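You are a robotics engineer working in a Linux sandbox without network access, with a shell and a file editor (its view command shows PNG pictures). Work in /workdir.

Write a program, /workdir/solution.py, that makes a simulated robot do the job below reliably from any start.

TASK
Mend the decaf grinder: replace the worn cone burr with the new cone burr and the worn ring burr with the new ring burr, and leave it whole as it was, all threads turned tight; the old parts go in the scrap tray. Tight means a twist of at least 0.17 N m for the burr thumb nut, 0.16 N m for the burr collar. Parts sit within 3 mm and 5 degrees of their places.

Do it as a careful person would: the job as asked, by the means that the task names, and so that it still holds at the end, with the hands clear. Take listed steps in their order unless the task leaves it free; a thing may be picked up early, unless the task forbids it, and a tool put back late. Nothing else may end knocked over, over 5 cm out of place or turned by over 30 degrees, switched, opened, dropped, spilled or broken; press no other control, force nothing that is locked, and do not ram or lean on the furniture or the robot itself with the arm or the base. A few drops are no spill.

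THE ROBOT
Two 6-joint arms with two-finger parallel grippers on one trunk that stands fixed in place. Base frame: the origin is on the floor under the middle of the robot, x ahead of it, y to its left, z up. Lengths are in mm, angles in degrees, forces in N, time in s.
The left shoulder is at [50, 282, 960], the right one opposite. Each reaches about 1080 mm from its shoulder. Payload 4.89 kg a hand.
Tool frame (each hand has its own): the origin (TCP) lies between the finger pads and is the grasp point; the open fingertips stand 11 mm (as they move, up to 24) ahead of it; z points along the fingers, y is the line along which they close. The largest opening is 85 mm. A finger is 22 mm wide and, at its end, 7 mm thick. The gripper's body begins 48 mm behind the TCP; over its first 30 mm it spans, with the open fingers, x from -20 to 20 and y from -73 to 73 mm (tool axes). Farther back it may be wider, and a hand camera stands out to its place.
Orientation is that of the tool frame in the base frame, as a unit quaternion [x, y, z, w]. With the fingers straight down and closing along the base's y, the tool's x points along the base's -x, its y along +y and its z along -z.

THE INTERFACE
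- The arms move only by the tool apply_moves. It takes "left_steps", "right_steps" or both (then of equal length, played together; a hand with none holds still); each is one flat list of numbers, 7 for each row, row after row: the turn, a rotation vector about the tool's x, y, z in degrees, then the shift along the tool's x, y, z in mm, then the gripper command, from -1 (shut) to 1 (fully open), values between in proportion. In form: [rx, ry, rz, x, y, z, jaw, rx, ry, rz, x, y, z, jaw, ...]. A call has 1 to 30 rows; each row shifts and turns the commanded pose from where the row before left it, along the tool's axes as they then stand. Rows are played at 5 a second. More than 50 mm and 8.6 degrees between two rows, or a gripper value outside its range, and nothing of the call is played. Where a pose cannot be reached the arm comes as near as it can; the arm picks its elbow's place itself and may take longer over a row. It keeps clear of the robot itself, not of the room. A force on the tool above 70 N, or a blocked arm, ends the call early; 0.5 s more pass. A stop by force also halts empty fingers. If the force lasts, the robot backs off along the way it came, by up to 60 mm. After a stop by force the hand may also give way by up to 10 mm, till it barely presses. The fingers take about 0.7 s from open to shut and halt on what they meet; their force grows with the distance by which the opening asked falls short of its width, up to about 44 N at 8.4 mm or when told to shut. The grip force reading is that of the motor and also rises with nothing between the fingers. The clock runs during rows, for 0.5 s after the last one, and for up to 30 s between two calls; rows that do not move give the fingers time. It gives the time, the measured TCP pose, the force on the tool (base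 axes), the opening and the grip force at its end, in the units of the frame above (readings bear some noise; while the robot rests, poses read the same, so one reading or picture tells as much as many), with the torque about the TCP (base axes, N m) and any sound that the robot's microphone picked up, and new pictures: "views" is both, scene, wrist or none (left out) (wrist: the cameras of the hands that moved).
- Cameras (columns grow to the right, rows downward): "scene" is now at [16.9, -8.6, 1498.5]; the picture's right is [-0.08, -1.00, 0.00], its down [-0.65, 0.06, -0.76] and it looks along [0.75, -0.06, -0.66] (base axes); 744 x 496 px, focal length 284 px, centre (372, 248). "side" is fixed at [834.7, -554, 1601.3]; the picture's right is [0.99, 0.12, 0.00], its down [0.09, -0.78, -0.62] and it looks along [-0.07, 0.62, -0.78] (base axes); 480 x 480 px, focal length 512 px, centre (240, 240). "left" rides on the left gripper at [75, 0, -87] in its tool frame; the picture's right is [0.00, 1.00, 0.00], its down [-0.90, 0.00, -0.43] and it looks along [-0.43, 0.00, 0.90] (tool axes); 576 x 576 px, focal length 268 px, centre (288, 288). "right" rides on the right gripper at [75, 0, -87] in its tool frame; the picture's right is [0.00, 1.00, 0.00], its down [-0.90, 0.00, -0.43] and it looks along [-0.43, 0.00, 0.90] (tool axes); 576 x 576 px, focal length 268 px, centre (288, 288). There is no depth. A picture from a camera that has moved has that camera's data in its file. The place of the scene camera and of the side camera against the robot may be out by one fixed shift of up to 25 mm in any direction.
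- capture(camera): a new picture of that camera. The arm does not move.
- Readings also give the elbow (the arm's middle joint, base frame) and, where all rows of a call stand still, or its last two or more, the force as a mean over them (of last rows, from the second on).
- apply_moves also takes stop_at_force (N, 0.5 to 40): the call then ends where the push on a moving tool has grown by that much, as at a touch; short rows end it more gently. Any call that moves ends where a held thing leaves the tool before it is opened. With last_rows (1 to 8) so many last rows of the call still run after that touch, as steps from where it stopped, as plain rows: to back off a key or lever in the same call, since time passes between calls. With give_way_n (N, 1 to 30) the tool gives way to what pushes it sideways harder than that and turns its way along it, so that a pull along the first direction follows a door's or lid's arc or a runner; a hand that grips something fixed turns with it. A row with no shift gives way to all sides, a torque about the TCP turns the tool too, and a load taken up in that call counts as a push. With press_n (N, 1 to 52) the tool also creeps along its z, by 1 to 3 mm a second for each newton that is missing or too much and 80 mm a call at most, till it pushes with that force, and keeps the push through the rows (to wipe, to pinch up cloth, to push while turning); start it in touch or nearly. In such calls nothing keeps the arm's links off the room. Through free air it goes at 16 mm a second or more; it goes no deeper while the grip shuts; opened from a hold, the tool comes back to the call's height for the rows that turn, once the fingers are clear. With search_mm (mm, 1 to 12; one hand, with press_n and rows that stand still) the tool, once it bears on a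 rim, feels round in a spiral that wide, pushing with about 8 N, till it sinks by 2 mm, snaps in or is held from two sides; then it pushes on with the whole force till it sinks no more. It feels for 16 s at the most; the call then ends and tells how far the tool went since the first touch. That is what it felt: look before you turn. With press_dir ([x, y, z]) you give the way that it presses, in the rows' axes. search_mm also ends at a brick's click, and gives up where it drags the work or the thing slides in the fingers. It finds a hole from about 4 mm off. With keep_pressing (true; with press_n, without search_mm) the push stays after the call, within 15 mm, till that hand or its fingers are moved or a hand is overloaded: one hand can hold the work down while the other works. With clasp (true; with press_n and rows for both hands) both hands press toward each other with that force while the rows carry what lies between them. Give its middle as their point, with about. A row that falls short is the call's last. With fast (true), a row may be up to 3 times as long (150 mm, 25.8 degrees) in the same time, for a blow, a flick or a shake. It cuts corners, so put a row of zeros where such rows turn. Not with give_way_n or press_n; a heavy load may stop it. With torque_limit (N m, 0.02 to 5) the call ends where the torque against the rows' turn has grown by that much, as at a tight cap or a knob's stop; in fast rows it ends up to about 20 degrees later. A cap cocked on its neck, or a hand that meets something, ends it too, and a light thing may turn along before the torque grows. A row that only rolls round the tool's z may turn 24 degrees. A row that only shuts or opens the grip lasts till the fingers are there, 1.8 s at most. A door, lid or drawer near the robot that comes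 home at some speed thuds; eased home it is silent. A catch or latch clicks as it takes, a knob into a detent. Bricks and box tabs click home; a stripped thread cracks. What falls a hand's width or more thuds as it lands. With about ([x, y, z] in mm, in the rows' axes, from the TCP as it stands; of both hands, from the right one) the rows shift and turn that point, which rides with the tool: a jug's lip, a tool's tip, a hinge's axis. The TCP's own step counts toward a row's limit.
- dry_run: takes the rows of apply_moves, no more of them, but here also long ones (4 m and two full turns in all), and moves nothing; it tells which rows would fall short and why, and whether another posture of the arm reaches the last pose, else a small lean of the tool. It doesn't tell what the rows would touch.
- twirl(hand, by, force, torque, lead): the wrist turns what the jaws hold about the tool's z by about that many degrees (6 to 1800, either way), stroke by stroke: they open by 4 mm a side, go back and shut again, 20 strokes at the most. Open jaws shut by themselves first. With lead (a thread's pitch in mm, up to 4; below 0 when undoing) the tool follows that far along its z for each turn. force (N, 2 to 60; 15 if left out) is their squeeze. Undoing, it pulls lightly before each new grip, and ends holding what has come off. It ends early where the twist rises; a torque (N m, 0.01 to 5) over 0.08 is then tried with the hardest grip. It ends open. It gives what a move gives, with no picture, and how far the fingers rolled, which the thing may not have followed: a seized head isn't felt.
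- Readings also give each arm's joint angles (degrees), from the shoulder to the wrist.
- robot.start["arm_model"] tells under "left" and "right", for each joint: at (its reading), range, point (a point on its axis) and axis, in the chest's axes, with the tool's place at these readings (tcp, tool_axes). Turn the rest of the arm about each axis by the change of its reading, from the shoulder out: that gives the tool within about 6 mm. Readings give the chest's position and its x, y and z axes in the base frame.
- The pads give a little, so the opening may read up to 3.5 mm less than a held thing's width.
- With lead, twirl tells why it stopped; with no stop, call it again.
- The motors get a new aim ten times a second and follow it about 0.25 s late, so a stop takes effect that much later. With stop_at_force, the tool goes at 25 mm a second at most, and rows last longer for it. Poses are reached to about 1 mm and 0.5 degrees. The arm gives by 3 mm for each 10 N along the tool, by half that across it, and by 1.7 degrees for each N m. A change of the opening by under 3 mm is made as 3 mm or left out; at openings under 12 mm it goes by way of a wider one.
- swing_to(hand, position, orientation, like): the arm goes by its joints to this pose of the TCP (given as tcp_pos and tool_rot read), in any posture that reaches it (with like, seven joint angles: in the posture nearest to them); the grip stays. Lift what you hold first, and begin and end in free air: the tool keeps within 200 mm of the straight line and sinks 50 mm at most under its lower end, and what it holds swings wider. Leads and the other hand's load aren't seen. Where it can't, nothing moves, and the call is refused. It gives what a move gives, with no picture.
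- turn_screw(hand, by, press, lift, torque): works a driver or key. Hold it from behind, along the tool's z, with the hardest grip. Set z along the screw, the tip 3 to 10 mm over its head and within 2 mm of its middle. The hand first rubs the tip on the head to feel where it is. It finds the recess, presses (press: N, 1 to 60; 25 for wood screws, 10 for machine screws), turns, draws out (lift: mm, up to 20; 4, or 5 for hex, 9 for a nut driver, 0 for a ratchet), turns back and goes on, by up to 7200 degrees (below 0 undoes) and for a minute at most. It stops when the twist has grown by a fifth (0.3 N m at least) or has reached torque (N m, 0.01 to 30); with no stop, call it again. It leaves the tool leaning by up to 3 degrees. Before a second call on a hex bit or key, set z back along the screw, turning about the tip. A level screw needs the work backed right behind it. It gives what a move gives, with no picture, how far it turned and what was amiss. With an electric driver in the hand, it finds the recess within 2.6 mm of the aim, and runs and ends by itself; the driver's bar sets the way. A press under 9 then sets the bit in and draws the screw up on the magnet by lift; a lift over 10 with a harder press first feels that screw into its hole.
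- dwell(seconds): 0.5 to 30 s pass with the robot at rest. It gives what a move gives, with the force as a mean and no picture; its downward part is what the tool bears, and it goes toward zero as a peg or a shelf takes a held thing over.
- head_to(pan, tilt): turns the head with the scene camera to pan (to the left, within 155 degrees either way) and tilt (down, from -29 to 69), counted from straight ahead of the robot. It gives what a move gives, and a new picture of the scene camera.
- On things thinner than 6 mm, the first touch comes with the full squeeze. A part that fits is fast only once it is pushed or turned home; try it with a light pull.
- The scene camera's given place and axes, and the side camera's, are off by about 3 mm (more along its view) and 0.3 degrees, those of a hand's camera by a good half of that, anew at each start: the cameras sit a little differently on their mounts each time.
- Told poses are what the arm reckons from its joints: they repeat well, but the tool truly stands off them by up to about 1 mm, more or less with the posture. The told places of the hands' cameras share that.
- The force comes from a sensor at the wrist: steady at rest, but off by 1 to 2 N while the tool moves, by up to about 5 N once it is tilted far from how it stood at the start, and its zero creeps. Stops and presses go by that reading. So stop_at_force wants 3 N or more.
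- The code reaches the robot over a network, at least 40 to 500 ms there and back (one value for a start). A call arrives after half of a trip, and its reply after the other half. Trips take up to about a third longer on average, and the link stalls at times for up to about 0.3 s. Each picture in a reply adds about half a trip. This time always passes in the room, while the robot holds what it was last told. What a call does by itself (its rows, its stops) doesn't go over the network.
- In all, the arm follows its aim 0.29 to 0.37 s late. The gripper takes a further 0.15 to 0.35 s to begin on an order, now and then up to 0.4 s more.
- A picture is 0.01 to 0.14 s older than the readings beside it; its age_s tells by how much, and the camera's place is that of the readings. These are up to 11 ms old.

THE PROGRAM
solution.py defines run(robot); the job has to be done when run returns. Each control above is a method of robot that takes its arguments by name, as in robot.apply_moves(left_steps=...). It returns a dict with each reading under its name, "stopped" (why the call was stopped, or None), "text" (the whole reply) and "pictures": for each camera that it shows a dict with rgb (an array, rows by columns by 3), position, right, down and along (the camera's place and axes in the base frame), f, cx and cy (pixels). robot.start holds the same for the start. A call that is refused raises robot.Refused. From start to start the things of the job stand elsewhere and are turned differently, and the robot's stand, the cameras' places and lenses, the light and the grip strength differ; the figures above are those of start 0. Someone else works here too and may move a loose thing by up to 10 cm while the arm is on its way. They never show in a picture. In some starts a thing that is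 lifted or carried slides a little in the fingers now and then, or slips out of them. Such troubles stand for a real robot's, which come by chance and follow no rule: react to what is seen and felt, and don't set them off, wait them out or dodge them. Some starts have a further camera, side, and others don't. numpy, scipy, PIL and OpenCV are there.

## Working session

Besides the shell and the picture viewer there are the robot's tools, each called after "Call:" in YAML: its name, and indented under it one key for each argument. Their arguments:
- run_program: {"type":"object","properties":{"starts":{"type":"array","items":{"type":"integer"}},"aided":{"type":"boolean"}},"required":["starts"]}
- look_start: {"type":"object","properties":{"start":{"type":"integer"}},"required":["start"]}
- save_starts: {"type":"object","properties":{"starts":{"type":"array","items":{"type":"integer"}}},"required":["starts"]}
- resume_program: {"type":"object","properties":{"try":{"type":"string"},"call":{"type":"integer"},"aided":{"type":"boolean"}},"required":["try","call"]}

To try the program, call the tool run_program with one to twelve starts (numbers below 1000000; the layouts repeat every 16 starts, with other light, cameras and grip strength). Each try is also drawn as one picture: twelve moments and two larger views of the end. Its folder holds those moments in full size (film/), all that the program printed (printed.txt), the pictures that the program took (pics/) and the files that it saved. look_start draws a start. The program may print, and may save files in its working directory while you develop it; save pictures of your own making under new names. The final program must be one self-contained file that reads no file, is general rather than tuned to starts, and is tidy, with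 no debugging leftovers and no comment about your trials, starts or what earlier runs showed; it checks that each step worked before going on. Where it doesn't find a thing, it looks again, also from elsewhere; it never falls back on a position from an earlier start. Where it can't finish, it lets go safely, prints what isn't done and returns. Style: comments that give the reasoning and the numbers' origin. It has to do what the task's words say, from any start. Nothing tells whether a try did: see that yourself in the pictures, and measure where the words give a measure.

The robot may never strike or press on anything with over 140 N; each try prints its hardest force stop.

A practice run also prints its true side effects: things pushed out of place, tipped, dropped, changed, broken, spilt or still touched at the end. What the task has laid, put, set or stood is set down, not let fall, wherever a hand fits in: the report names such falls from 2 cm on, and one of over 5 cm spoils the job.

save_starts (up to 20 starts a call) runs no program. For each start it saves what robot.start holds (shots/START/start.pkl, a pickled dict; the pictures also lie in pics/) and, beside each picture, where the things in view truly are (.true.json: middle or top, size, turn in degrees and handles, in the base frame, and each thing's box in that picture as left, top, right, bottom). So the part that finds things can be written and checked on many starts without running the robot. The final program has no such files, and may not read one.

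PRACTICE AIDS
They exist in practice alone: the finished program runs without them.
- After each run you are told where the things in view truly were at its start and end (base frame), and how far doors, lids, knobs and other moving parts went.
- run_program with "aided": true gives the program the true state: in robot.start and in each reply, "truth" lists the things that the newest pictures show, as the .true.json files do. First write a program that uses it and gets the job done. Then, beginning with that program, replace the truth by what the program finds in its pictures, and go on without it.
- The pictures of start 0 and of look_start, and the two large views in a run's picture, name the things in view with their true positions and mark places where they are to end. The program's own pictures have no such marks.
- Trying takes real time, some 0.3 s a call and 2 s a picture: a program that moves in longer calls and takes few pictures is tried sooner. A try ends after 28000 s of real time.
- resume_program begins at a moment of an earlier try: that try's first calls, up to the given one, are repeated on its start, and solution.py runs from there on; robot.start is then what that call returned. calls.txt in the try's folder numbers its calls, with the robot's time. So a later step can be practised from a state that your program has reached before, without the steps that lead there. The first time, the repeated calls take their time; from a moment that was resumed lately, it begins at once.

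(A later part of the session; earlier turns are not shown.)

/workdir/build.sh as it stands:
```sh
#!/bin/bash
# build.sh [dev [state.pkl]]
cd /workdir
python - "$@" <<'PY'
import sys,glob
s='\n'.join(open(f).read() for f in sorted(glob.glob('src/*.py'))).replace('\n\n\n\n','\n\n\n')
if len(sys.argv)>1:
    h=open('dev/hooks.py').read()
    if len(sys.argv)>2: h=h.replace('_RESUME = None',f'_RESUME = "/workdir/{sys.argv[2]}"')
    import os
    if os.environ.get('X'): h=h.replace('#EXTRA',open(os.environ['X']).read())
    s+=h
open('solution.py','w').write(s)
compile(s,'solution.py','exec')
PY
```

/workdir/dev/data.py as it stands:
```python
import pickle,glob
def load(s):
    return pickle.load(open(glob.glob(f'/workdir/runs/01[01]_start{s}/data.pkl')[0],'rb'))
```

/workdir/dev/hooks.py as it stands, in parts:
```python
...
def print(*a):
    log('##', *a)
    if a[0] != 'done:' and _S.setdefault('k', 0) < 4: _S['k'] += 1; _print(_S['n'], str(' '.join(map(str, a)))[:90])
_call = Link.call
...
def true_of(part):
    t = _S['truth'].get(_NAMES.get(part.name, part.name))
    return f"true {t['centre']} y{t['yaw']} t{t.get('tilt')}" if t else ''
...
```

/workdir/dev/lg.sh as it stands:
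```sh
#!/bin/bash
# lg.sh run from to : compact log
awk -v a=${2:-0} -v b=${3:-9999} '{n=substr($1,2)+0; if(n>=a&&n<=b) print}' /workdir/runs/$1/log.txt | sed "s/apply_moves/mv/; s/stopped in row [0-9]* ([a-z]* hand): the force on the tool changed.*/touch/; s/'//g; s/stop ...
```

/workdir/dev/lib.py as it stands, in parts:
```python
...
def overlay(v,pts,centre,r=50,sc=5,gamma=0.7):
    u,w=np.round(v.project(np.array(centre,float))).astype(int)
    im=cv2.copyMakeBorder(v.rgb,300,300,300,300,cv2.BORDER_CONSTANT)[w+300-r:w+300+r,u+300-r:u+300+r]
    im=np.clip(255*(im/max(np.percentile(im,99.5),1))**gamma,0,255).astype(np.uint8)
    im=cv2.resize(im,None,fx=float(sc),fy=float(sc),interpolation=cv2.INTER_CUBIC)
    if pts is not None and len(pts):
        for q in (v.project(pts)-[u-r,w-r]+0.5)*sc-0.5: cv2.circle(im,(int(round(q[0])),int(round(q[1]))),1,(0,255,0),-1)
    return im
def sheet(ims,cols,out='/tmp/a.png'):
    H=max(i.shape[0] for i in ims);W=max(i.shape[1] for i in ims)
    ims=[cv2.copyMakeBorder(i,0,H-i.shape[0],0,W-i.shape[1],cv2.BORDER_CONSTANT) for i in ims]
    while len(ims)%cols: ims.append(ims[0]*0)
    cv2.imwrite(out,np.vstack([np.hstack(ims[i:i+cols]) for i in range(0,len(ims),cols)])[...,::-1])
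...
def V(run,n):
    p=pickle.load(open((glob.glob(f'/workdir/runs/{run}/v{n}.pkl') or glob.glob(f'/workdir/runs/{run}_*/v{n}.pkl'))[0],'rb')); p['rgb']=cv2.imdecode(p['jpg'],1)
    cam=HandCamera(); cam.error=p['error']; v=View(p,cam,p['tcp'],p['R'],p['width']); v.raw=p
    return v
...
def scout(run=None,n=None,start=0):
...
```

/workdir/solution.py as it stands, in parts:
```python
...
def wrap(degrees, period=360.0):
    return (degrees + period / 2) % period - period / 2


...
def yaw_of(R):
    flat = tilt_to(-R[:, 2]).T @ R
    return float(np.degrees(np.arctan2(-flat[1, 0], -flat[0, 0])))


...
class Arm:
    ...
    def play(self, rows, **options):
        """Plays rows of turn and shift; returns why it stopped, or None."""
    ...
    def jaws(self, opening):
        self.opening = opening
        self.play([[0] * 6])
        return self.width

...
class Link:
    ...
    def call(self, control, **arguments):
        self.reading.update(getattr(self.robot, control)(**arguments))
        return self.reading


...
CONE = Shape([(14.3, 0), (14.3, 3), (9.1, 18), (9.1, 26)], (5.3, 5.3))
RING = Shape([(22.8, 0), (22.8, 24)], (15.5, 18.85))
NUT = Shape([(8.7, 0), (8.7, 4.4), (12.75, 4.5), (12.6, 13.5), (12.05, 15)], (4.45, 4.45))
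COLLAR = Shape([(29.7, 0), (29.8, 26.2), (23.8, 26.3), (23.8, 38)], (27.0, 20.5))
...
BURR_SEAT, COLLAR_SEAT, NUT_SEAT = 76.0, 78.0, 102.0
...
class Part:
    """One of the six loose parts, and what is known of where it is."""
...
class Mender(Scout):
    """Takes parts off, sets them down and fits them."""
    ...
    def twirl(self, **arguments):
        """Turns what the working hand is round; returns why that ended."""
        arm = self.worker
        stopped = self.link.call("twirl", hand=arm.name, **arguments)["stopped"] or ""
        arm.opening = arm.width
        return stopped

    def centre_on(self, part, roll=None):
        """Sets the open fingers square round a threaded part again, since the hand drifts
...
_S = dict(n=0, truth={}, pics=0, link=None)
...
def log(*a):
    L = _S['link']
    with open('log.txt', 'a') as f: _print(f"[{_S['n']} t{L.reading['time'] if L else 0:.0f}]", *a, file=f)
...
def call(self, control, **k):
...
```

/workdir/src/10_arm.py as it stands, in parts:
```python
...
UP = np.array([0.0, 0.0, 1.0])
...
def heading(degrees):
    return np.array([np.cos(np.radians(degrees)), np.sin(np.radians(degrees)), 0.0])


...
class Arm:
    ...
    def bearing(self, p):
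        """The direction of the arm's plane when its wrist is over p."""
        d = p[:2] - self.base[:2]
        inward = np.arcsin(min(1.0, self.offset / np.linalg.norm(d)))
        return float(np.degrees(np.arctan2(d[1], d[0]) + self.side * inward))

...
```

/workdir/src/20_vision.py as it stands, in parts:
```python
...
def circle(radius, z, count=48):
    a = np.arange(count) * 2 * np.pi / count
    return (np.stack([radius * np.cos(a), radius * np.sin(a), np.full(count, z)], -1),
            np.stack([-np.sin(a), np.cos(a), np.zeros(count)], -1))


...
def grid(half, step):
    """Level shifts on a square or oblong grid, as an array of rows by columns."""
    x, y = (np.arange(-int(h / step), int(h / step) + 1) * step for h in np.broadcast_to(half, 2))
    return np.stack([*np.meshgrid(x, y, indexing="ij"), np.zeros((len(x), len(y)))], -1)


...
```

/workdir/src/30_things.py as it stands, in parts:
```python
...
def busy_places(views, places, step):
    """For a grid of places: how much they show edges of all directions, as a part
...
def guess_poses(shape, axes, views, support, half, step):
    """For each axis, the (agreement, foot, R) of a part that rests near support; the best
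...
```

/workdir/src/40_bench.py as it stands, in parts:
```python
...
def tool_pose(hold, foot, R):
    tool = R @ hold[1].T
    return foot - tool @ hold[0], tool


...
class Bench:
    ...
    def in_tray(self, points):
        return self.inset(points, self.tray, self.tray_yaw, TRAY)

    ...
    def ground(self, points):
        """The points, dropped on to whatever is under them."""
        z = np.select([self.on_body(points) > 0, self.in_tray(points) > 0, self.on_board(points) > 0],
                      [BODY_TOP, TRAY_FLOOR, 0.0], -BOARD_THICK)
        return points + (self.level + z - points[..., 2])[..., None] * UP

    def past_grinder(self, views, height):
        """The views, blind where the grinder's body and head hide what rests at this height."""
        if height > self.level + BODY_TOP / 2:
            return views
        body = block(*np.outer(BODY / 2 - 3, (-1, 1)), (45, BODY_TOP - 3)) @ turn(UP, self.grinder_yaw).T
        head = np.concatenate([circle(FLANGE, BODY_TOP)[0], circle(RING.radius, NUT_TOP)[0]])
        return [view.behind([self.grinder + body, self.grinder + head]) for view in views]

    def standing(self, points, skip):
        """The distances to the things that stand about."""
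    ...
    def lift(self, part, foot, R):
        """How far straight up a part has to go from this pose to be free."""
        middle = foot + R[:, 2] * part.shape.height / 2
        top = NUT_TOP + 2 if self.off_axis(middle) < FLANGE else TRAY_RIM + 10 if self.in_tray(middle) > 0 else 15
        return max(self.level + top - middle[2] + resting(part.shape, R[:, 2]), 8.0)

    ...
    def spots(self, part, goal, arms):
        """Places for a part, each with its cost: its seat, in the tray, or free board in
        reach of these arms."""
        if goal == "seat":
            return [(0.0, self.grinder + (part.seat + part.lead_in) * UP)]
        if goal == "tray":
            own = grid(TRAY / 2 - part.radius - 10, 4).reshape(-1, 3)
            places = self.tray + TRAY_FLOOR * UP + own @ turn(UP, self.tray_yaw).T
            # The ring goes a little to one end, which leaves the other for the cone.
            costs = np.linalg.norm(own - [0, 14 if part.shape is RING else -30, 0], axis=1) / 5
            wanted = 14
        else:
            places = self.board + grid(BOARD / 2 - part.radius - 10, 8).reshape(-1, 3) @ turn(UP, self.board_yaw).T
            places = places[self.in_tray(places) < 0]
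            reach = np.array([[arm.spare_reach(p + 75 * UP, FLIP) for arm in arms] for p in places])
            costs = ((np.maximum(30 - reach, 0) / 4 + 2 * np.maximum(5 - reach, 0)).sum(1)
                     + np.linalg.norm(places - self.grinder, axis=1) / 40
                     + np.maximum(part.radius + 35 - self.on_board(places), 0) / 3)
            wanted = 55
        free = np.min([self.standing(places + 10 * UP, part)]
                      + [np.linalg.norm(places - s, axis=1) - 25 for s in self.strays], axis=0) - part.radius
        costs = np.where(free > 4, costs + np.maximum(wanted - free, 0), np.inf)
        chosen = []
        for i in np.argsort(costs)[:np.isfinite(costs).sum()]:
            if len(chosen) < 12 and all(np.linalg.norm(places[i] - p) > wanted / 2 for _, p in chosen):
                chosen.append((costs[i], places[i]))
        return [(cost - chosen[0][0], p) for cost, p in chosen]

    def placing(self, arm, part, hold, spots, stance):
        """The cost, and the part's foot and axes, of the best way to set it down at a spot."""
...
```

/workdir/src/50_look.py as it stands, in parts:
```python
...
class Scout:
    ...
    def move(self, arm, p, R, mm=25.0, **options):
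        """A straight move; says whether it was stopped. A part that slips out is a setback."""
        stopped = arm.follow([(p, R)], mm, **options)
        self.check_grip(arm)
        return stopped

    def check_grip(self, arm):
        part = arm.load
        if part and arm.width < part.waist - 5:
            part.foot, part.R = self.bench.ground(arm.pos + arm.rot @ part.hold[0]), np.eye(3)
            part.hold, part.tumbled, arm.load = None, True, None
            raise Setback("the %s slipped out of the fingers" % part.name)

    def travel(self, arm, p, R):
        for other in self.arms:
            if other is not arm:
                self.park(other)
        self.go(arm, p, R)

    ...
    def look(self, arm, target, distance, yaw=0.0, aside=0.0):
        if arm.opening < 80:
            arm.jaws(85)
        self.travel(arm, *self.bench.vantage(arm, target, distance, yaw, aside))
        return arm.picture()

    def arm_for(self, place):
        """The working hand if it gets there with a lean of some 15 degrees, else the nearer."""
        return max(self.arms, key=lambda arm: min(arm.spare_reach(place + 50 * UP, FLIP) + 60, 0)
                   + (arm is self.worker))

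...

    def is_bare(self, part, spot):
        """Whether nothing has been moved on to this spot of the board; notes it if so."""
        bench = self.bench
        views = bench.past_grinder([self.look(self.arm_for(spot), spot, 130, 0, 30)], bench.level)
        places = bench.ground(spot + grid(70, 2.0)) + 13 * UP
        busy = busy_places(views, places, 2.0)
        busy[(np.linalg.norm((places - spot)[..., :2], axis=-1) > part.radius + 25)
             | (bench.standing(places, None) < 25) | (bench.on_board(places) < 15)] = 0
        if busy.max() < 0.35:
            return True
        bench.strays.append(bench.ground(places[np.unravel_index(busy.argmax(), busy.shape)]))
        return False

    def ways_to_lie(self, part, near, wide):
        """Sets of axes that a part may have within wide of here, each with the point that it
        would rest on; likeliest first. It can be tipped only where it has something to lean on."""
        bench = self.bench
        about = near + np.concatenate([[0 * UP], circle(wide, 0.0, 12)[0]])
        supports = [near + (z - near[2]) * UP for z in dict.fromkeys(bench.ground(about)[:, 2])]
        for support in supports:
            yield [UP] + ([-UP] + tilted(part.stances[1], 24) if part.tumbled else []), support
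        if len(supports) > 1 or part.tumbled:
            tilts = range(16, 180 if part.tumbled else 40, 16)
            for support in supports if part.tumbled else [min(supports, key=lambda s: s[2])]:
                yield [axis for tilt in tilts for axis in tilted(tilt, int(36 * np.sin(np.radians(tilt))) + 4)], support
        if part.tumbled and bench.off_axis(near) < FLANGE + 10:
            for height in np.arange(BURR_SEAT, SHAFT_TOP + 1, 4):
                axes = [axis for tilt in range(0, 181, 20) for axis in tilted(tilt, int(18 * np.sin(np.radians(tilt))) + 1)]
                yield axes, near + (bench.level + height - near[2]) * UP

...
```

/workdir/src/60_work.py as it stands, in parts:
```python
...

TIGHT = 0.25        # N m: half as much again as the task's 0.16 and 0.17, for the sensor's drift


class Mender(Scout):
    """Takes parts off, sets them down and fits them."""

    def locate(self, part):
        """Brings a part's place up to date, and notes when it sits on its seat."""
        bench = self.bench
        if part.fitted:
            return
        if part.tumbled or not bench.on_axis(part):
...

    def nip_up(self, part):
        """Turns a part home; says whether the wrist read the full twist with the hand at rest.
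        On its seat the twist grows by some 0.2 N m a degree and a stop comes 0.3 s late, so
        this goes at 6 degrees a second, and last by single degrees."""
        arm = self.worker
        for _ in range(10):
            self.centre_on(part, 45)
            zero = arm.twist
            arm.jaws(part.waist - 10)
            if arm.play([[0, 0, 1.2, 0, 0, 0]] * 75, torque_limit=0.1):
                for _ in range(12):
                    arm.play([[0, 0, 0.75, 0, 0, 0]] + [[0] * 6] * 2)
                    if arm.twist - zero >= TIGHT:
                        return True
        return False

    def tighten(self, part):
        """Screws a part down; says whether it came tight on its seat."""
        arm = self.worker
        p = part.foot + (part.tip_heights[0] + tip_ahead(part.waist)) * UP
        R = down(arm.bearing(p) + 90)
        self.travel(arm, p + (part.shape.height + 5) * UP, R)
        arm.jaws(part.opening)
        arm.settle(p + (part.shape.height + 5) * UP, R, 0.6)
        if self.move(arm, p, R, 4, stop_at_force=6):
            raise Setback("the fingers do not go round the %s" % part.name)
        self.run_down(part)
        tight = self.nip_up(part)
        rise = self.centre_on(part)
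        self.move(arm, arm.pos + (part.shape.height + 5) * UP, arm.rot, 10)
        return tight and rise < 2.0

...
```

Call:
run_program:
  starts: [9,4,12]
  aided: true

```text
start 9: the program ran to its end; ended at 218 s after 80 calls; force stops 0; side effects: none; picture: runs/016_start9/film.png
truly, at the start (base frame, mm): grinder motor unit middle [887.0, -98.0, 829.0], turned -99.0 degrees; new cone burr middle [940.0, 230.0, 785.0], turned -178.0 degrees; new ring burr middle [874.0, 105.0, 784.0], turned -8.0 degrees; burr thumb nut middle [896.0, -100.0, 881.0], turned -99.0 degrees; burr collar middle [896.0, -100.0, 869.0], turned -99.0 degrees; worn cone burr middle [896.0, -100.0, 861.0], turned -99.0 degrees; worn ring burr middle [896.0, -100.0, 860.0], turned -99.0 degrees; burr scrap top [884.0, -263.0, 776.0], turned -91.0 degrees
truly, at the end (base frame, mm): grinder motor unit middle [887.0, -98.0, 829.0], turned -99.0 degrees; new cone burr middle [940.0, 230.0, 785.0], turned -178.0 degrees; new ring burr middle [874.0, 105.0, 784.0], turned -8.0 degrees; burr thumb nut middle [896.0, -100.0, 881.0], turned -99.0 degrees; burr collar middle [896.0, -100.0, 869.0], turned -99.0 degrees; worn cone burr middle [896.0, -100.0, 861.0], turned -99.0 degrees; worn ring burr middle [896.0, -100.0, 860.0], turned -99.0 degrees; burr scrap top [884.0, -263.0, 776.0], turned -91.0 degrees
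78 stopping: there is no way to take the collar
78 not done: take the collar off; put the worn ring burr in the tray; take the nut off; put t

start 4: the program ran to its end; ended at 3141 s after 1083 calls; force stops 0; side effects: none; picture: runs/016_start4/film.png
truly, at the start (base frame, mm): grinder motor unit middle [796.0, -40.0, 829.0], turned -72.0 degrees; new cone burr middle [738.0, 86.0, 785.0], turned -70.0 degrees; new ring burr middle [790.0, 207.0, 784.0], turned 50.0 degrees; burr thumb nut middle [804.0, -37.0, 881.0], turned -72.0 degrees; burr collar middle [804.0, -37.0, 869.0], turned -72.0 degrees; worn cone burr middle [804.0, -37.0, 861.0], turned -72.0 degrees; worn ring burr middle [804.0, -37.0, 860.0], turned -72.0 degrees; burr scrap top [798.0, -204.0, 776.0], turned -90.0 degrees; scrap tray middle [798.0, -204.0, 784.0], turned -90.0 degrees
truly, at the end (base frame, mm): grinder motor unit middle [795.0, -40.0, 829.0], turned -72.0 degrees; new cone burr middle [803.0, -37.0, 861.0], turned -91.0 degrees; new ring burr middle [803.0, -37.0, 860.0], turned 107.0 degrees; burr thumb nut middle [803.0, -37.0, 881.0], turned -90.0 degrees; burr collar middle [803.0, -37.0, 869.0], turned -76.0 degrees; worn cone burr middle [791.0, -168.0, 789.0], turned -177.0 degrees; worn ring burr middle [793.0, -210.0, 788.0], turned 10.0 degrees; burr scrap top [798.0, -204.0, 776.0], turned -91.0 degrees; scrap tray middle [798.0, -204.0, 784.0], turned -91.0 degrees

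start 12: the program ran to its end; ended at 2397 s after 897 calls; force stops 0; side effects: none; picture: runs/016_start12/film.png
truly, at the start (base frame, mm): grinder motor unit middle [871.0, -61.0, 829.0], turned -81.0 degrees; new cone burr middle [911.0, 301.0, 779.0], turned -97.0 degrees; new ring burr middle [923.0, 234.0, 784.0], turned 101.0 degrees; burr thumb nut middle [880.0, -59.0, 881.0], turned -81.0 degrees; burr collar middle [880.0, -59.0, 869.0], turned -81.0 degrees; worn cone burr middle [880.0, -59.0, 861.0], turned -81.0 degrees; worn ring burr middle [880.0, -59.0, 860.0], turned -81.0 degrees; burr scrap top [831.0, -208.0, 776.0], turned -90.0 degrees; grinder service board middle [866.0, -3.0, 766.0], turned -90.0 degrees
truly, at the end (base frame, mm): grinder motor unit middle [870.0, -60.0, 829.0], turned -82.0 degrees; new cone burr middle [880.0, -58.0, 861.0], turned -143.0 degrees; new ring burr middle [879.0, -58.0, 860.0], turned 100.0 degrees; burr thumb nut middle [879.0, -59.0, 881.0], turned -134.0 degrees; burr collar middle [879.0, -59.0, 869.0], turned -95.0 degrees; worn cone burr middle [843.0, -243.0, 789.0], turned -11.0 degrees; worn ring burr middle [828.0, -200.0, 788.0], turned -99.0 degrees; burr scrap top [831.0, -207.0, 776.0], turned -90.0 degrees; scrap tray middle [831.0, -207.0, 784.0], turned -90.0 degrees
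219 trying again: the worn cone burr slipped out of the fingers
```

```bash
cd /workdir; dev/lg.sh 016_start9 60 80; W=200 dev/lg.sh 016_start12 215 300; grep -h "nip_up\|END\|=====" runs/016_start{4,12}/log.txt | cut -c1-300
```

```text
[62 t152] find_tabs 172.0 x2.0
[62 t152] inspect new ring burr near [874.4 106.9 784. ] True [0.82] [876. 105.1 784.2] tilt 0 true [874.0, 105.0, 784.0] y-8.0 t0
[62 t152] candidates new cone burr [[940.0, 231.0, 785.0], [726.0, -335.0, 773.0], [721.0, -353.0, 773.0], [750.0, -221.0, 773.0]] true [940.0, 230.0, 785.0] y-178.0 t0
[70 t198] inspect new cone burr near [940.2 231.4 785. ] True [0.8] [940.2 231.2 785.3] tilt 0 true [940.0, 230.0, 785.0] y-178.0 t0
[70 t198] ## done: find the grinder and the new burrs
[70 t198] ===== deliver collar board
[74 t207] shift check_grinder [0.5 0. 0. ] 0.97
[74 t207] plan collar -> board by right [ 0. 0. 29.1] pivot 0.0 to [854.1 23. 772. ] tilt 0
[76 t210] is_bare [854.1 23. 772. ] False
[76 t210] plan collar -> board by right [ 0. 0. 29.1] pivot 0.0 to [845.8 7.1 772. ] tilt 0
[78 t212] is_bare [845.8 7.1 772. ] False
[78 t212] ## stopping: there is no way to take the collar
[78 t212] ## not done: take the collar off; put the worn ring burr in the tray; take the nut off; put the worn cone burr in the tray; fit the new cone burr; screw the nut tight; fit the new 
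[80 t218] END real 268 cpu 89
[218 t754] pick worn cone burr w 19.2 [ 1.5 0. 42.5] pivot -4.7
[219 t755] mv {} [878.5, -59.1, 950.0] F [-0.2, -0.7, 0.2] T -0.01 w 9.3 | stopped in row 2 (right hand): the held thing left the tool; the comma | 
[219 t755] ## trying again: the worn cone burr slipped out of the fingers
[222 t759] best_turn tray [0. 0. 0.] 0.1 0.95
[224 t761] shift check_grinder [-0.8 0. 0. ] 0.98
[230 t771] inspect worn cone burr near [880.3 -58.4 854.8] True [0.69, 0.5, 0.49] [880.8 -58. 860.6] tilt 1 true [880.0, -59.0, 861.0] y-87.0 t0
[232 t796] gauge worn cone burr 0.61 q 0.70 true [880.0, -59.0, 861.0] y-87.0 t0
[232 t796] plan worn cone burr -> tray by right [ 1.6 -0. 42.3] pivot -5.0 to [ 831.2 -246.4 775.8] tilt 0
[238 t810] pick worn cone burr w 18.9 [ 1.2 0. 41.5] pivot -4.7
[242 t817] has_crept worn cone burr True [ 1.4 0. 44. ] pivot -4.7 mid [ 832. -246.6 817.4] true [832.0, -246.0, 820.0] y169.0 t0
[246 t827] has_crept worn cone burr False [ 1.4 0. 44. ] pivot -4.7 mid [ 843.6 -241.9 819.8] true [843.0, -243.0, 822.0] y-12.0 t0
[247 t832] mv {saf4} [844.0, -245.2, 817.9] F [-0.1, -0.9, 1.1] T 0.0 w 18.9 | touch
[247 t832] lower worn cone burr True at [ 843.2 -242.4 775.8] off [ 0.6 -0.7 -1.9]
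[253 t841] best_turn tray [0. 0. 0.] 0.1 0.95
[259 t850] inspect worn cone burr near [ 843.9 -243.1 786.9] True [0.84] [ 844. -242.7 788.8] tilt 0 true [844.0, -244.0, 789.0] y-11.0 t0
[259 t850] ## done: put the worn cone burr in the tray
[259 t850] ===== deliver new cone burr seat
[261 t854] shift check_grinder [-0.5 -0.2 0. ] 0.98
[268 t867] inspect new cone burr near [910.3 302.1 778.9] True [0.84, 0.83, 0.72] [910.6 302.7 778.4] tilt 32 true [911.0, 302.0, 779.0] y-97.0 t31
[268 t867] plan new cone burr -> relay by left [ 0. 0. 42.4] pivot 0.0 to [768.7 5.4 771.8] tilt 0
[271 t878] is_bare [768.7 5.4 771.8] True
[277 t889] shift pick [-0.3 0.6 0. ] 0.73
[281 t896] pick new cone burr w 18.9 [ 0.2 0. 42.7] pivot -0.0
[285 t903] has_crept new cone burr False [ 0.2 0. 42.7] pivot -0.0 mid [768.5 5. 800.1] true [769.0, 4.0, 800.0] y-133.0 t1
[286 t906] mv {saf4} [769.1, 4.7, 815.3] F [0.2, -1.4, 1.6] T -0.01 w 18.9 | touch
[286 t906] lower new cone burr True at [768.7 5.4 771.8] off [ 0.2 -0.6 0.8]
[292 t918] shift check_grinder [-0.2 -0.2 0. ] 0.99
[300 t930] inspect new cone burr near [768.9 4.8 785.6] True [0.76] [769.2 5.1 785. ] tilt 0 true [769.0, 4.0, 785.0] y-132.0 t0
[300 t930] plan new cone burr -> seat by right [ 1.6 0. 42.3] pivot -5.0 to [880.4 -58.1 847.8] tilt 0
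[67 t203] ===== deliver collar board
[99 t362] ===== deliver worn ring burr tray
[127 t416] ===== deliver nut board
[178 t695] ===== deliver worn cone burr tray
[205 t750] ===== deliver new cone burr seat
[237 t807] ===== screw_on nut
[497 t1370] nip_up nut False twists [0.04, 0.07, 0.05, 0.06, 0.1, -0.01, 0.2, 0.21, 0.2, 0.22, 0.27, 0.2, 0.27, 0.2, 0.22, 0.22, 0.19, 0.18, -0.24, 0.03, 0.12, 0.0, 0.09, 0.1, -0.07, 0.0, 0.05, 0.1, 0.11, 0.14, 0.15, -0.21, 0.12, 0.11, 0.1, 0.1, 0.02, -0.01, 0.03, 0.1, 0.1, 0.12, 0.14, 0.18, -0.19, 
[780 t2177] nip_up nut False twists [0.05, 0.06, 0.07, 0.05, 0.07, 0.04, -0.05, 0.15, 0.08, 0.17, 0.13, 0.19, 0.14, 0.15, 0.19, 0.13, 0.15, 0.14, 0.13, -0.13, 0.18, 0.2, 0.14, 0.15, 0.12, 0.15, 0.1, 0.14, 0.14, 0.06, 0.09, 0.09, -0.14, 0.04, 0.19, 0.18, 0.18, 0.18, 0.15, 0.14, 0.15, 0.13, 0.1, 0.12,
[935 t2801] nip_up nut True twists [0.06, 0.07, 0.08, 0.06, 0.09, 0.07, -0.09, 0.14, 0.11, 0.16, 0.17, 0.16, 0.17, 0.27, 0.3]
[944 t2813] ===== deliver new ring burr seat
[980 t2886] ===== screw_on collar
[1078 t3131] nip_up collar True twists [0.07, 0.1, 0.11, 0.07, -0.09, 0.21, 0.2, 0.22, 0.21, 0.23, 0.23, 0.26, 0.28, 0.26, 0.29, 0.27, 0.3, -0.21, 0.02, 0.3]
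[1083 t3140] END real 4223 cpu 124
[83 t223] ===== deliver collar board
[118 t393] ===== deliver worn ring burr tray
[153 t449] ===== deliver nut board
[208 t734] ===== deliver worn cone burr tray
[259 t850] ===== deliver new cone burr seat
[327 t971] ===== screw_on nut
[567 t1448] nip_up nut False twists [0.02, 0.04, 0.03, 0.04, -0.1, 0.08, 0.04, 0.1, 0.15, 0.08, 0.14, 0.13, 0.13, 0.16, 0.08, 0.12, 0.07, -0.19, 0.13, 0.09, 0.09, 0.1, 0.06, 0.06, 0.03, 0.09, 0.09, 0.11, 0.15, 0.12, -0.2, 0.11, 0.1, 0.07, 0.1, 0.08, 0.06, 0.02, 0.06, 0.05, 0.08, 0.12, 0.12, -0.18, 0
[730 t2038] nip_up nut True twists [0.03, 0.02, 0.04, -0.06, 0.07, 0.06, 0.02, 0.03, 0.09, 0.07, 0.06, 0.13, 0.16, 0.18, 0.15, 0.14, -0.08, 0.18, 0.15, 0.2, 0.22, 0.2, 0.26]
[734 t2043] ===== deliver new ring burr seat
[818 t2196] ===== screw_on collar
[890 t2386] nip_up collar True twists [0.03, 0.04, 0.03, 0.04, 0.11, -0.11, 0.22, 0.22, 0.23, 0.24, 0.25]
[897 t2397] END real 3200 cpu 164
```

```bash
cd /workdir && W=150 dev/lg.sh 016_start4 280 420 | sed 's/stopped in row \([0-9]*\) ([a-z]* hand): the torque grew.*/r\1/'; grep "nip_up" runs/016_start4/log.txt | head -1 | cut -c1-1200
```

```text
[284 t887] gauge nut 8.06 q 0.82 true [804.0, -38.0, 889.0] y-59.0 t0
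[292 t900] gauge nut 7.54 q 0.71 true [804.0, -37.0, 888.0] y121.0 t0
[294 t968] twirl {by: 1800.0, force: 25, lead: 1.25, torque: 0.1} [804.4, -36.7, 905.1] F [0.0, -0.1, -0.1] T 0.02 w 37.3 | | rolled: 960.0 | strokes:
[296 t970] gauge nut 3.93 q 0.76 true [804.0, -37.0, 885.0] y-118.0 t0
[298 t1037] twirl {by: np.float64(872.2229318656362), force: 25, lead: 1.25, torque: 0.1} [804.2, -37.3, 902.6] F [-0.3, -0.3, 0.4] T 0.03 w 36.5 | | 
[300 t1038] gauge nut 0.35 q 0.76 true [804.0, -37.0, 882.0] y90.0 t0
[308 t1048] gauge nut 1.07 q 0.77 true [804.0, -37.0, 882.0] y90.0 t0
[320 t1086] gauge nut -0.04 q 0.73 true [804.0, -37.0, 882.0] y0.0 t0
[330 t1115] mv {torque_limit: 0.1} [804.1, -37.3, 901.7] F [0.1, -0.2, 0.0] T -0.01 w 24.8 | r6
[344 t1136] gauge nut 0.06 q 0.79 true [804.0, -37.0, 881.0] y-82.0 t0
[351 t1149] mv {torque_limit: 0.1} [803.6, -37.5, 901.2] F [-0.3, 0.1, -0.3] T -0.24 w 24.8 | r3
[365 t1169] gauge nut 0.61 q 0.80 true [804.0, -37.0, 881.0] y-82.0 t0
[368 t1174] mv {torque_limit: 0.1} [803.7, -37.4, 901.3] F [-0.3, -0.2, -0.2] T -0.21 w 24.8 | r3
[382 t1196] gauge nut 0.49 q 0.80 true [804.0, -37.0, 881.0] y-82.0 t0
[390 t1208] mv {torque_limit: 0.1} [804.1, -37.3, 902.4] F [-0.9, 0.1, -0.1] T -0.19 w 24.8 | r3
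[404 t1228] gauge nut 0.57 q 0.77 true [804.0, -37.0, 881.0] y-81.0 t0
[412 t1240] mv {torque_limit: 0.1} [803.6, -37.9, 901.2] F [-0.7, -0.8, 0.1] T -0.21 w 24.8 | r2
[497 t1370] nip_up nut False twists [0.04, 0.07, 0.05, 0.06, 0.1, -0.01, 0.2, 0.21, 0.2, 0.22, 0.27, 0.2, 0.27, 0.2, 0.22, 0.22, 0.19, 0.18, -0.24, 0.03, 0.12, 0.0, 0.09, 0.1, -0.07, 0.0, 0.05, 0.1, 0.11, 0.14, 0.15, -0.21, 0.12, 0.11, 0.1, 0.1, 0.02, -0.01, 0.03, 0.1, 0.1, 0.12, 0.14, 0.18, -0.19, 0.01, 0.11, 0.11, 0.07, 0.08, 0.04, 0.04, 0.11, 0.12, 0.11, 0.16, 0.18, -0.21, 0.04, 0.12, 0.07, 0.12, 0.09, 0.03, 0.04, 0.06, 0.1, 0.1, 0.12, 0.17, -0.18, 0.15, 0.14, 0.1, 0.09, 0.01, 0.03, 0.07, 0.1, 0.14, 0.17, 0.18, 0.09, -0.18, 0.13, 0.08, 0.11, 0.03, 0.06, 0.09, 0.1, 0.15, 0.16, 0.15, 0.18, 0.18, -0.18, 0.11, 0.1, 0.09, 0.05, 0.01, 0.06, 0.05, 0.09, 0.11, 0.15, 0.17, 0.2, -0.16, 0.13, 0.11, 0.08, 0.1, 0.03, 0.06, 0.09, 0.12, 0.13, 0.16, 0.01, 0.25]
```

```bash
cd /workdir && cat > dev/x1.py <<'EOF'
def run(robot):
    src_parts = [Part("collar", COLLAR, COLLAR_SEAT, 60.0, (10, 13, 16, 19), pitch=2.0, lead_in=6.0), Part("worn ring burr", RING, BURR_SEAT, 45.8, (9,)),
             Part("nut", NUT, NUT_SEAT, 25.2, (3, 5, 7, 9), pitch=1.25, lead_in=7.5), Part("worn cone burr", CONE, BURR_SEAT, 18.6, (18,)), Part("new cone burr", CONE, BURR_SEAT, 18.6, (18,)), Part("new ring burr", RING, BURR_SEAT, 45.8, (9,))]
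    m = Mender(robot, src_parts); st = pickle.load(open('/workdir/runs/016_start4/state237.pkl', 'rb'))
    for p, d in zip(m.bench.parts, st['parts']): p.__dict__.update(d)
    m.bench.__dict__.update(st['bench'])
    for arm, (e, o, pk) in zip(m.arms, st['arms']): arm.camera.error, arm.parked = e, pk
    arm = m.worker = m.arms[st['worker']]; part = src_parts[2]; part.fitted = True; part.R = np.eye(3)
    def ty():
        robot_r = m.link.call('capture', camera=arm.name); return int(_S['truth']['burr thumb nut']['yaw'])
    def profile(step, n, roll, grip=0):
        m.centre_on(part, roll); z = arm.twist; arm.jaws(grip); y0 = yaw_of(arm.rot); out = f"z{z} w{arm.width} g{m.link.reading[arm.name + '_grasp_force']} t{arm.twist} Y{ty()}:"
        for i in range(n):
            arm.play([[0, 0, step, 0, 0, 0]]); out += f" {arm.twist * 100:.0f}"
            if i % 5 == 4: out += f" (h{wrap(yaw_of(arm.rot) - y0):.0f} Y{ty()} F{np.hypot(*arm.force[:2]):.0f} w{arm.width})"
        log('PROFILE', step, out)
    profile(10, 5, 60); profile(2, 35, 45)
    profile(-2, 20, -20)
    for tq in (0.25, 0.35):
        m.centre_on(part, 45); log('twirl', tq, m.twirl(by=720, force=25, lead=1.25, torque=tq), ty())
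        profile(-2, 20, -20)
_x = run
EOF
X=dev/x1.py ./build.sh dev && grep -n "_run = run" solution.py && sed -n 319,322p runs/016_start4/calls.txt | cut -c1-200
```

```text
1791:_run = run
319 1085.8 s apply_moves
320 1086.1 s capture
321 1090.1 s apply_moves
322 1091.5 s apply_moves
```

Call:
resume_program:
  try: "016_start4"
  call: 320
  aided: true

```text
start 4: the program ran to its end; ended at 1304 s after 168 calls; force stops 0; side effects: burr nut is still touched; picture: runs/017_start4/film.png
truly, at the start (base frame, mm): grinder motor unit middle [796.0, -40.0, 829.0], turned -72.0 degrees; new cone burr middle [738.0, 86.0, 785.0], turned -70.0 degrees; new ring burr middle [790.0, 207.0, 784.0], turned 50.0 degrees; burr thumb nut middle [804.0, -37.0, 881.0], turned -72.0 degrees; burr collar middle [804.0, -37.0, 869.0], turned -72.0 degrees; worn cone burr middle [804.0, -37.0, 861.0], turned -72.0 degrees; worn ring burr middle [804.0, -37.0, 860.0], turned -72.0 degrees; burr scrap top [798.0, -204.0, 776.0], turned -90.0 degrees; scrap tray middle [798.0, -204.0, 784.0], turned -90.0 degrees
truly, at the end (base frame, mm): grinder motor unit middle [795.0, -40.0, 829.0], turned -72.0 degrees; new cone burr middle [803.0, -37.0, 861.0], turned -81.0 degrees; new ring burr middle [790.0, 207.0, 784.0], turned 50.0 degrees; burr thumb nut middle [804.0, -37.0, 881.0], turned -69.0 degrees; burr collar middle [910.0, -173.0, 791.0], turned -87.0 degrees; worn cone burr middle [791.0, -168.0, 789.0], turned -177.0 degrees; worn ring burr middle [793.0, -210.0, 788.0], turned 10.0 degrees; burr scrap top [799.0, -204.0, 776.0], turned -91.0 degrees; grinder service board middle [834.0, 1.0, 766.0], turned -90.0 degrees; scrap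 tray middle [799.0, -204.0, 784.0], turned -91.0 degrees; burr change leaflet middle [1058.0, 15.0, 903.0], turned -90.0 degrees
```

```bash
cd /workdir; grep "PROFILE\|twirl" runs/017_start4/log.txt | cut -c1-600
```

```text
[11 t1100] PROFILE 10 z0.02 w24.3 g40.5 t0.02 Y0: 6 3 5 5 6 (h-50 Y-49 F4 w24.3)
[60 t1155] PROFILE 2 z0.01 w24.8 g41.4 t0.02 Y-49: 7 7 6 7 3 (h-10 Y-59 F1 w24.8) 4 7 7 8 0 (h-20 Y-69 F1 w24.8) 8 11 14 8 11 (h-30 Y-74 F0 w24.3) 14 20 24 23 27 (h-40 Y-81 F0 w24.0) 33 33 37 43 45 (h-49 Y-87 F0 w24.3) 43 38 36 33 33 (h-59 Y-89 F1 w24.8) 31 23 24 18 16 (h-70 Y-89 F1 w24.8)
[89 t1186] PROFILE -2 z0.03 w24.8 g40.7 t0.03 Y-89: -24 -16 -18 -12 -8 (h10 Y-88 F0 w24.8) -8 -4 -11 -13 -25 (h19 Y-88 F0 w24.0) -34 -31 -23 -12 -11 (h30 Y-80 F1 w24.3) -10 -5 -5 -4 -3 (h40 Y-69 F3 w24.3)
[94 t1206]     twirl {'by': 720, 'force': 25, 'lead': 1.25, 'torque': 0.25} [804.0, -37.3, 901.3] F [-0.9, -0.2, -0.1] T 0.02 w 37.3 | the twist at the wrist rose to the torque asked for | fingers rolled: 9.0 | strokes: 2
[95 t1206] twirl 0.25 the twist at the wrist rose to the torque asked for -87
[129 t1246] PROFILE -2 z0.07 w24.8 g40.4 t-0.02 Y-87: -26 -23 -20 -14 -11 (h9 Y-86 F0 w24.8) -11 -4 -2 -5 -12 (h20 Y-86 F1 w24.0) -22 -25 -13 -17 -11 (h29 Y-79 F0 w24.3) -3 2 -4 -2 -2 (h40 Y-68 F1 w24.3)
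[133 t1264]     twirl {'by': 720, 'force': 25, 'lead': 1.25, 'torque': 0.35} [803.8, -37.4, 901.8] F [-0.3, -0.4, -0.3] T 0.06 w 37.3 | the twist at the wrist rose to the torque asked for | fingers rolled: 18.0 | strokes: 2
[134 t1264] twirl 0.35 the twist at the wrist rose to the torque asked for -89
[168 t1303] PROFILE -2 z0.03 w24.8 g40.8 t0.02 Y-89: -25 -15 -17 -11 -13 (h9 Y-88 F1 w24.8) -6 -3 -7 -12 -23 (h19 Y-87 F0 w24.0) -29 -24 -22 -14 -9 (h30 Y-79 F1 w24.3) -11 -8 -2 -3 -1 (h40 Y-69 F1 w24.3)
```

```bash
cd /workdir && python - <<'EOF'
def between(f,a,b,new):
    s=open(f).read(); i=s.index(a); j=s.index(b,i) if b else len(s); open(f,'w').write(s[:i]+new+s[j:])
between('src/60_work.py','    def nip_up(self, part):','    def tighten','''    def nip_up(self, part):
        """Turns a part home in small steps, reading the twist at rest after each; says whether
        it is tight. The twist rises over the last 20 to 30 degrees. The pads ride over the
        nut's knurl on the way, so it is the most of all readings that counts."""
        arm, most = self.worker, 0.0
        for _ in range(8):
            self.centre_on(part, 50)
            zero = np.mean([self.link.call("dwell", seconds=0.5) and arm.twist for _ in range(3)])
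            arm.jaws(0)
            turned = twist = 0.0
            while turned < 100:
                step = 8 if turned and twist < 0.12 else 3
                arm.play([[0, 0, step, 0, 0, 0]])
                before, twist, turned = twist, arm.twist - zero, turned + step
                most = max(most, min(before, twist))
                if most >= TIGHT:
                    return True
        return most >= BARELY_TIGHT

''')
between('src/60_work.py','TIGHT = 0.25','class Mender','''# Twists in N m. The task asks for 0.16 and 0.17; a reading may be 0.03 out.
TIGHT, BARELY_TIGHT = 0.26, 0.21


''')
EOF
cat > dev/t22.py <<'EOF'
from lib import *
run='016_start9'; m=scout(run,70,9); b=m.bench; ims=[]
for n,spot in ((76,[854.1,23,772]),(78,[845.8,7.1,772])):
    v=b.past_grinder([V(run,n)],b.level)[0]; spot=np.array(spot)
    places=b.ground(spot+grid(70,2.0))+13*UP; busy=busy_places([v],places,2.0)
    ims.append(overlay(v,circle(55,0)[0]+spot,spot,110,2)); ims.append(cv2.resize(cv2.applyColorMap(np.clip(busy*400,0,255).astype(np.uint8),2)[::-1,::-1,::-1].copy(),(440,440)))
    print(busy.max())
sheet(ims,4)
EOF
cd dev; python t22.py
```

```text
0.55028564
0.43412304
```

View /tmp/a.png

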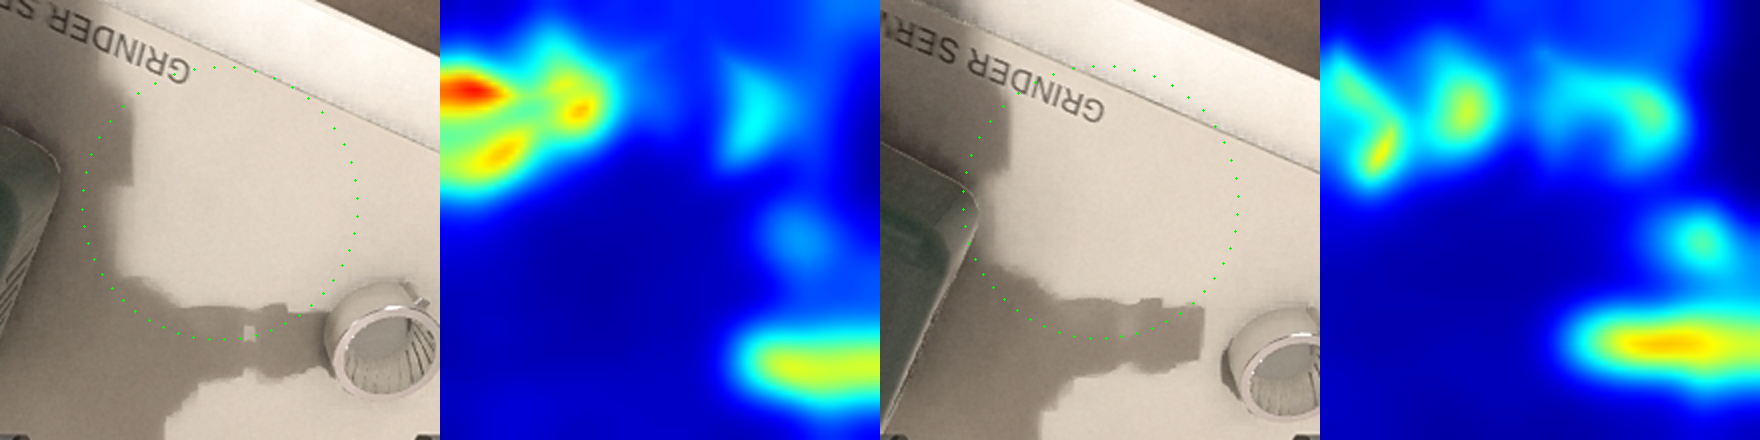

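```bash
cd /workdir && python - <<'EOF'
def sub(f,a,b,n=1):
    s=open(f).read(); assert s.count(a)>=1,(f,a); open(f,'w').write(s.replace(a,b,n))
def between(f,a,b,new):
    s=open(f).read(); i=s.index(a); j=s.index(b,i) if b else len(s); open(f,'w').write(s[:i]+new+s[j:])
between('src/50_look.py','    def is_bare(self, part, spot):','    def ways_to_lie','''    def is_bare(self, part, spot):
        """Whether no other part has been moved on to this spot; notes it if one has."""
        bench, spot = self.bench, self.bench.ground(spot)
        views = bench.past_grinder([self.look(self.arm_for(spot), spot, 130, 0, 30)], bench.level)
        for other in bench.parts:
            if other is not part and not other.fitted:
                for score, foot, _ in guess_poses(other.shape, [UP], views, spot, part.radius + other.radius + 15, 0.8):
                    if score > 0.62 and bench.standing(foot + 10 * UP, None) > 0:
                        bench.strays.append(foot)
                        return False
        return True

''')
sub('src/40_bench.py','''        return [(cost - chosen[0][0], p) for cost, p in chosen]
''','''        chosen = [(cost - chosen[0][0], p) for cost, p in chosen]
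        if goal != "tray" and self.in_tray(part.middle) < 0:
            chosen += [(cost + 100, p) for cost, p in self.spots(part, "tray", arms)[:3]]     # as a last resort
        return chosen
''')
EOF
cat > dev/t22.py <<'EOF'
from lib import *
import lib
_g=guess_poses; out=[]
def gp(*a):
    r=_g(*a); out.extend((round(s,2),f.round().tolist()[:2]) for s,f,_ in r); return r
lib.guess_poses=gp
for run,st in (('016_start9',70),('016_start4',67),('016_start12',83)):
  m=scout(run,st,9); b=m.bench
  for l in open(f'/workdir/runs/{run}/log.txt'):
    k=re.match(r'\[(\d+) t\d+\] is_bare \[(.*?)\]',l)
    if k:
        m.look=lambda *a:V(run,k[1]); out.clear(); print(run,k[1],k[2],m.is_bare(b.parts[0],np.array(k[2].split(),float)),out)
m=scout('016_start9',70,9); m.look=lambda *a:V('016_start9',76); m.bench.parts[5].foot+=[0,70,0]; out.clear(); print(m.is_bare(m.bench.parts[0],np.array([860,50,772.])),out)
EOF
cat > dev/x2.py <<'EOF'
_put = Mender.put
def put(self, arm, part, goal):
    rng = _S.setdefault('rng', np.random.default_rng(int(abs(self.bench.grinder[1]) * 1000)))
    key = (part.name, goal); done = _S.setdefault('dropped', set())
    if goal != 'relay' and key not in done and not any(k[0] == part.name and k[1] != 'x' and goal == 'board' for k in done):
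        done.add(key)
        if rng.random() < 0.5:
            b = self.bench
            if goal == 'seat':
                pose = b.placing(arm, part, part.hold, self.spots(part, goal), 0)[1]
                p, tool = tool_pose(part.hold, *pose); self.travel(arm, p + b.lift(part, *pose) * UP, tool)
            d = rng.uniform(4, 30) if rng.random() < 0.5 else rng.uniform(30, 85)
            a = arm.bearing(arm.pos) + 180 + rng.uniform(-100, 100)
            self.move(arm, arm.pos + 4 * UP + d * heading(a), arm.rot)
            arm.jaws(part.opening + 10); arm.jaws(part.waist - 10); self.link.call('dwell', seconds=1); self.link.call('capture', camera=arm.name)
            log('DROP', part.name, goal, round(d), true_of(part), 'axis', b.grinder)
            self.check_grip(arm)
    return _put(self, arm, part, goal)
Mender.put = put
EOF
sed -i "s/if a\[0\] != 'done:' and _S.setdefault('k', 0) < 4/if a[0] not in ('done:', 'trying again:') and _S.setdefault('k', 0) < 1/" dev/hooks.py
cd dev; python t22.py; cd ..; X=dev/x2.py ./build.sh dev
```

```text
016_start9 76 854.1  23.  772.  True [(0.25, [889.0, 69.0]), (0.28, [859.0, 2.0])]
016_start9 78 845.8   7.1 772.  True [(0.28, [877.0, 54.0]), (0.28, [831.0, -56.0])]
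016_start4 72  910.9 -173.8  772.  True [(0.24, [957.0, -170.0]), (0.3, [956.0, -231.0])]
016_start4 132 809.2  91.1 772.  True [(0.29, [833.0, 49.0]), (0.35, [804.0, 21.0])]
016_start4 134  910.1 -261.8  772.  True [(0.23, [920.0, -320.0]), (0.47, [916.0, -191.0])]
016_start4 511 753.1  83.5 772.  True [(0.28, [771.0, 26.0]), (0.26, [784.0, 59.0])]
016_start4 794 753.1  83.5 772.  True [(0.25, [793.0, 134.0]), (0.26, [782.0, 61.0])]
016_start12 89 801.   77.3 771.8 True [(0.26, [825.0, 118.0]), (0.26, [804.0, 44.0])]
016_start12 158  943.6 -243.3  771.8 True [(0.26, [985.0, -246.0]), (0.24, [1005.0, -257.0])]
016_start12 271 768.7   5.4 771.8 True [(0.29, [821.0, 38.0]), (0.45, [797.0, 74.0])]
016_start12 576  943.6 -243.3  771.8 True [(0.22, [985.0, -299.0]), (0.23, [1004.0, -254.0])]
016_start12 754 776.7  13.4 771.8 False [(0.31, [807.0, 69.0]), (0.68, [802.0, 82.0])]
016_start12 756 776.6  -2.6 771.8 True [(0.26, [823.0, -1.0]), (0.4, [797.0, 68.0])]
016_start12 758 777.3 141.4 771.8 False [(0.29, [804.0, 85.0]), (0.65, [801.0, 80.0])]
False [(0.38, [884.0, 108.0]), (0.67, [876.0, 106.0])]
```

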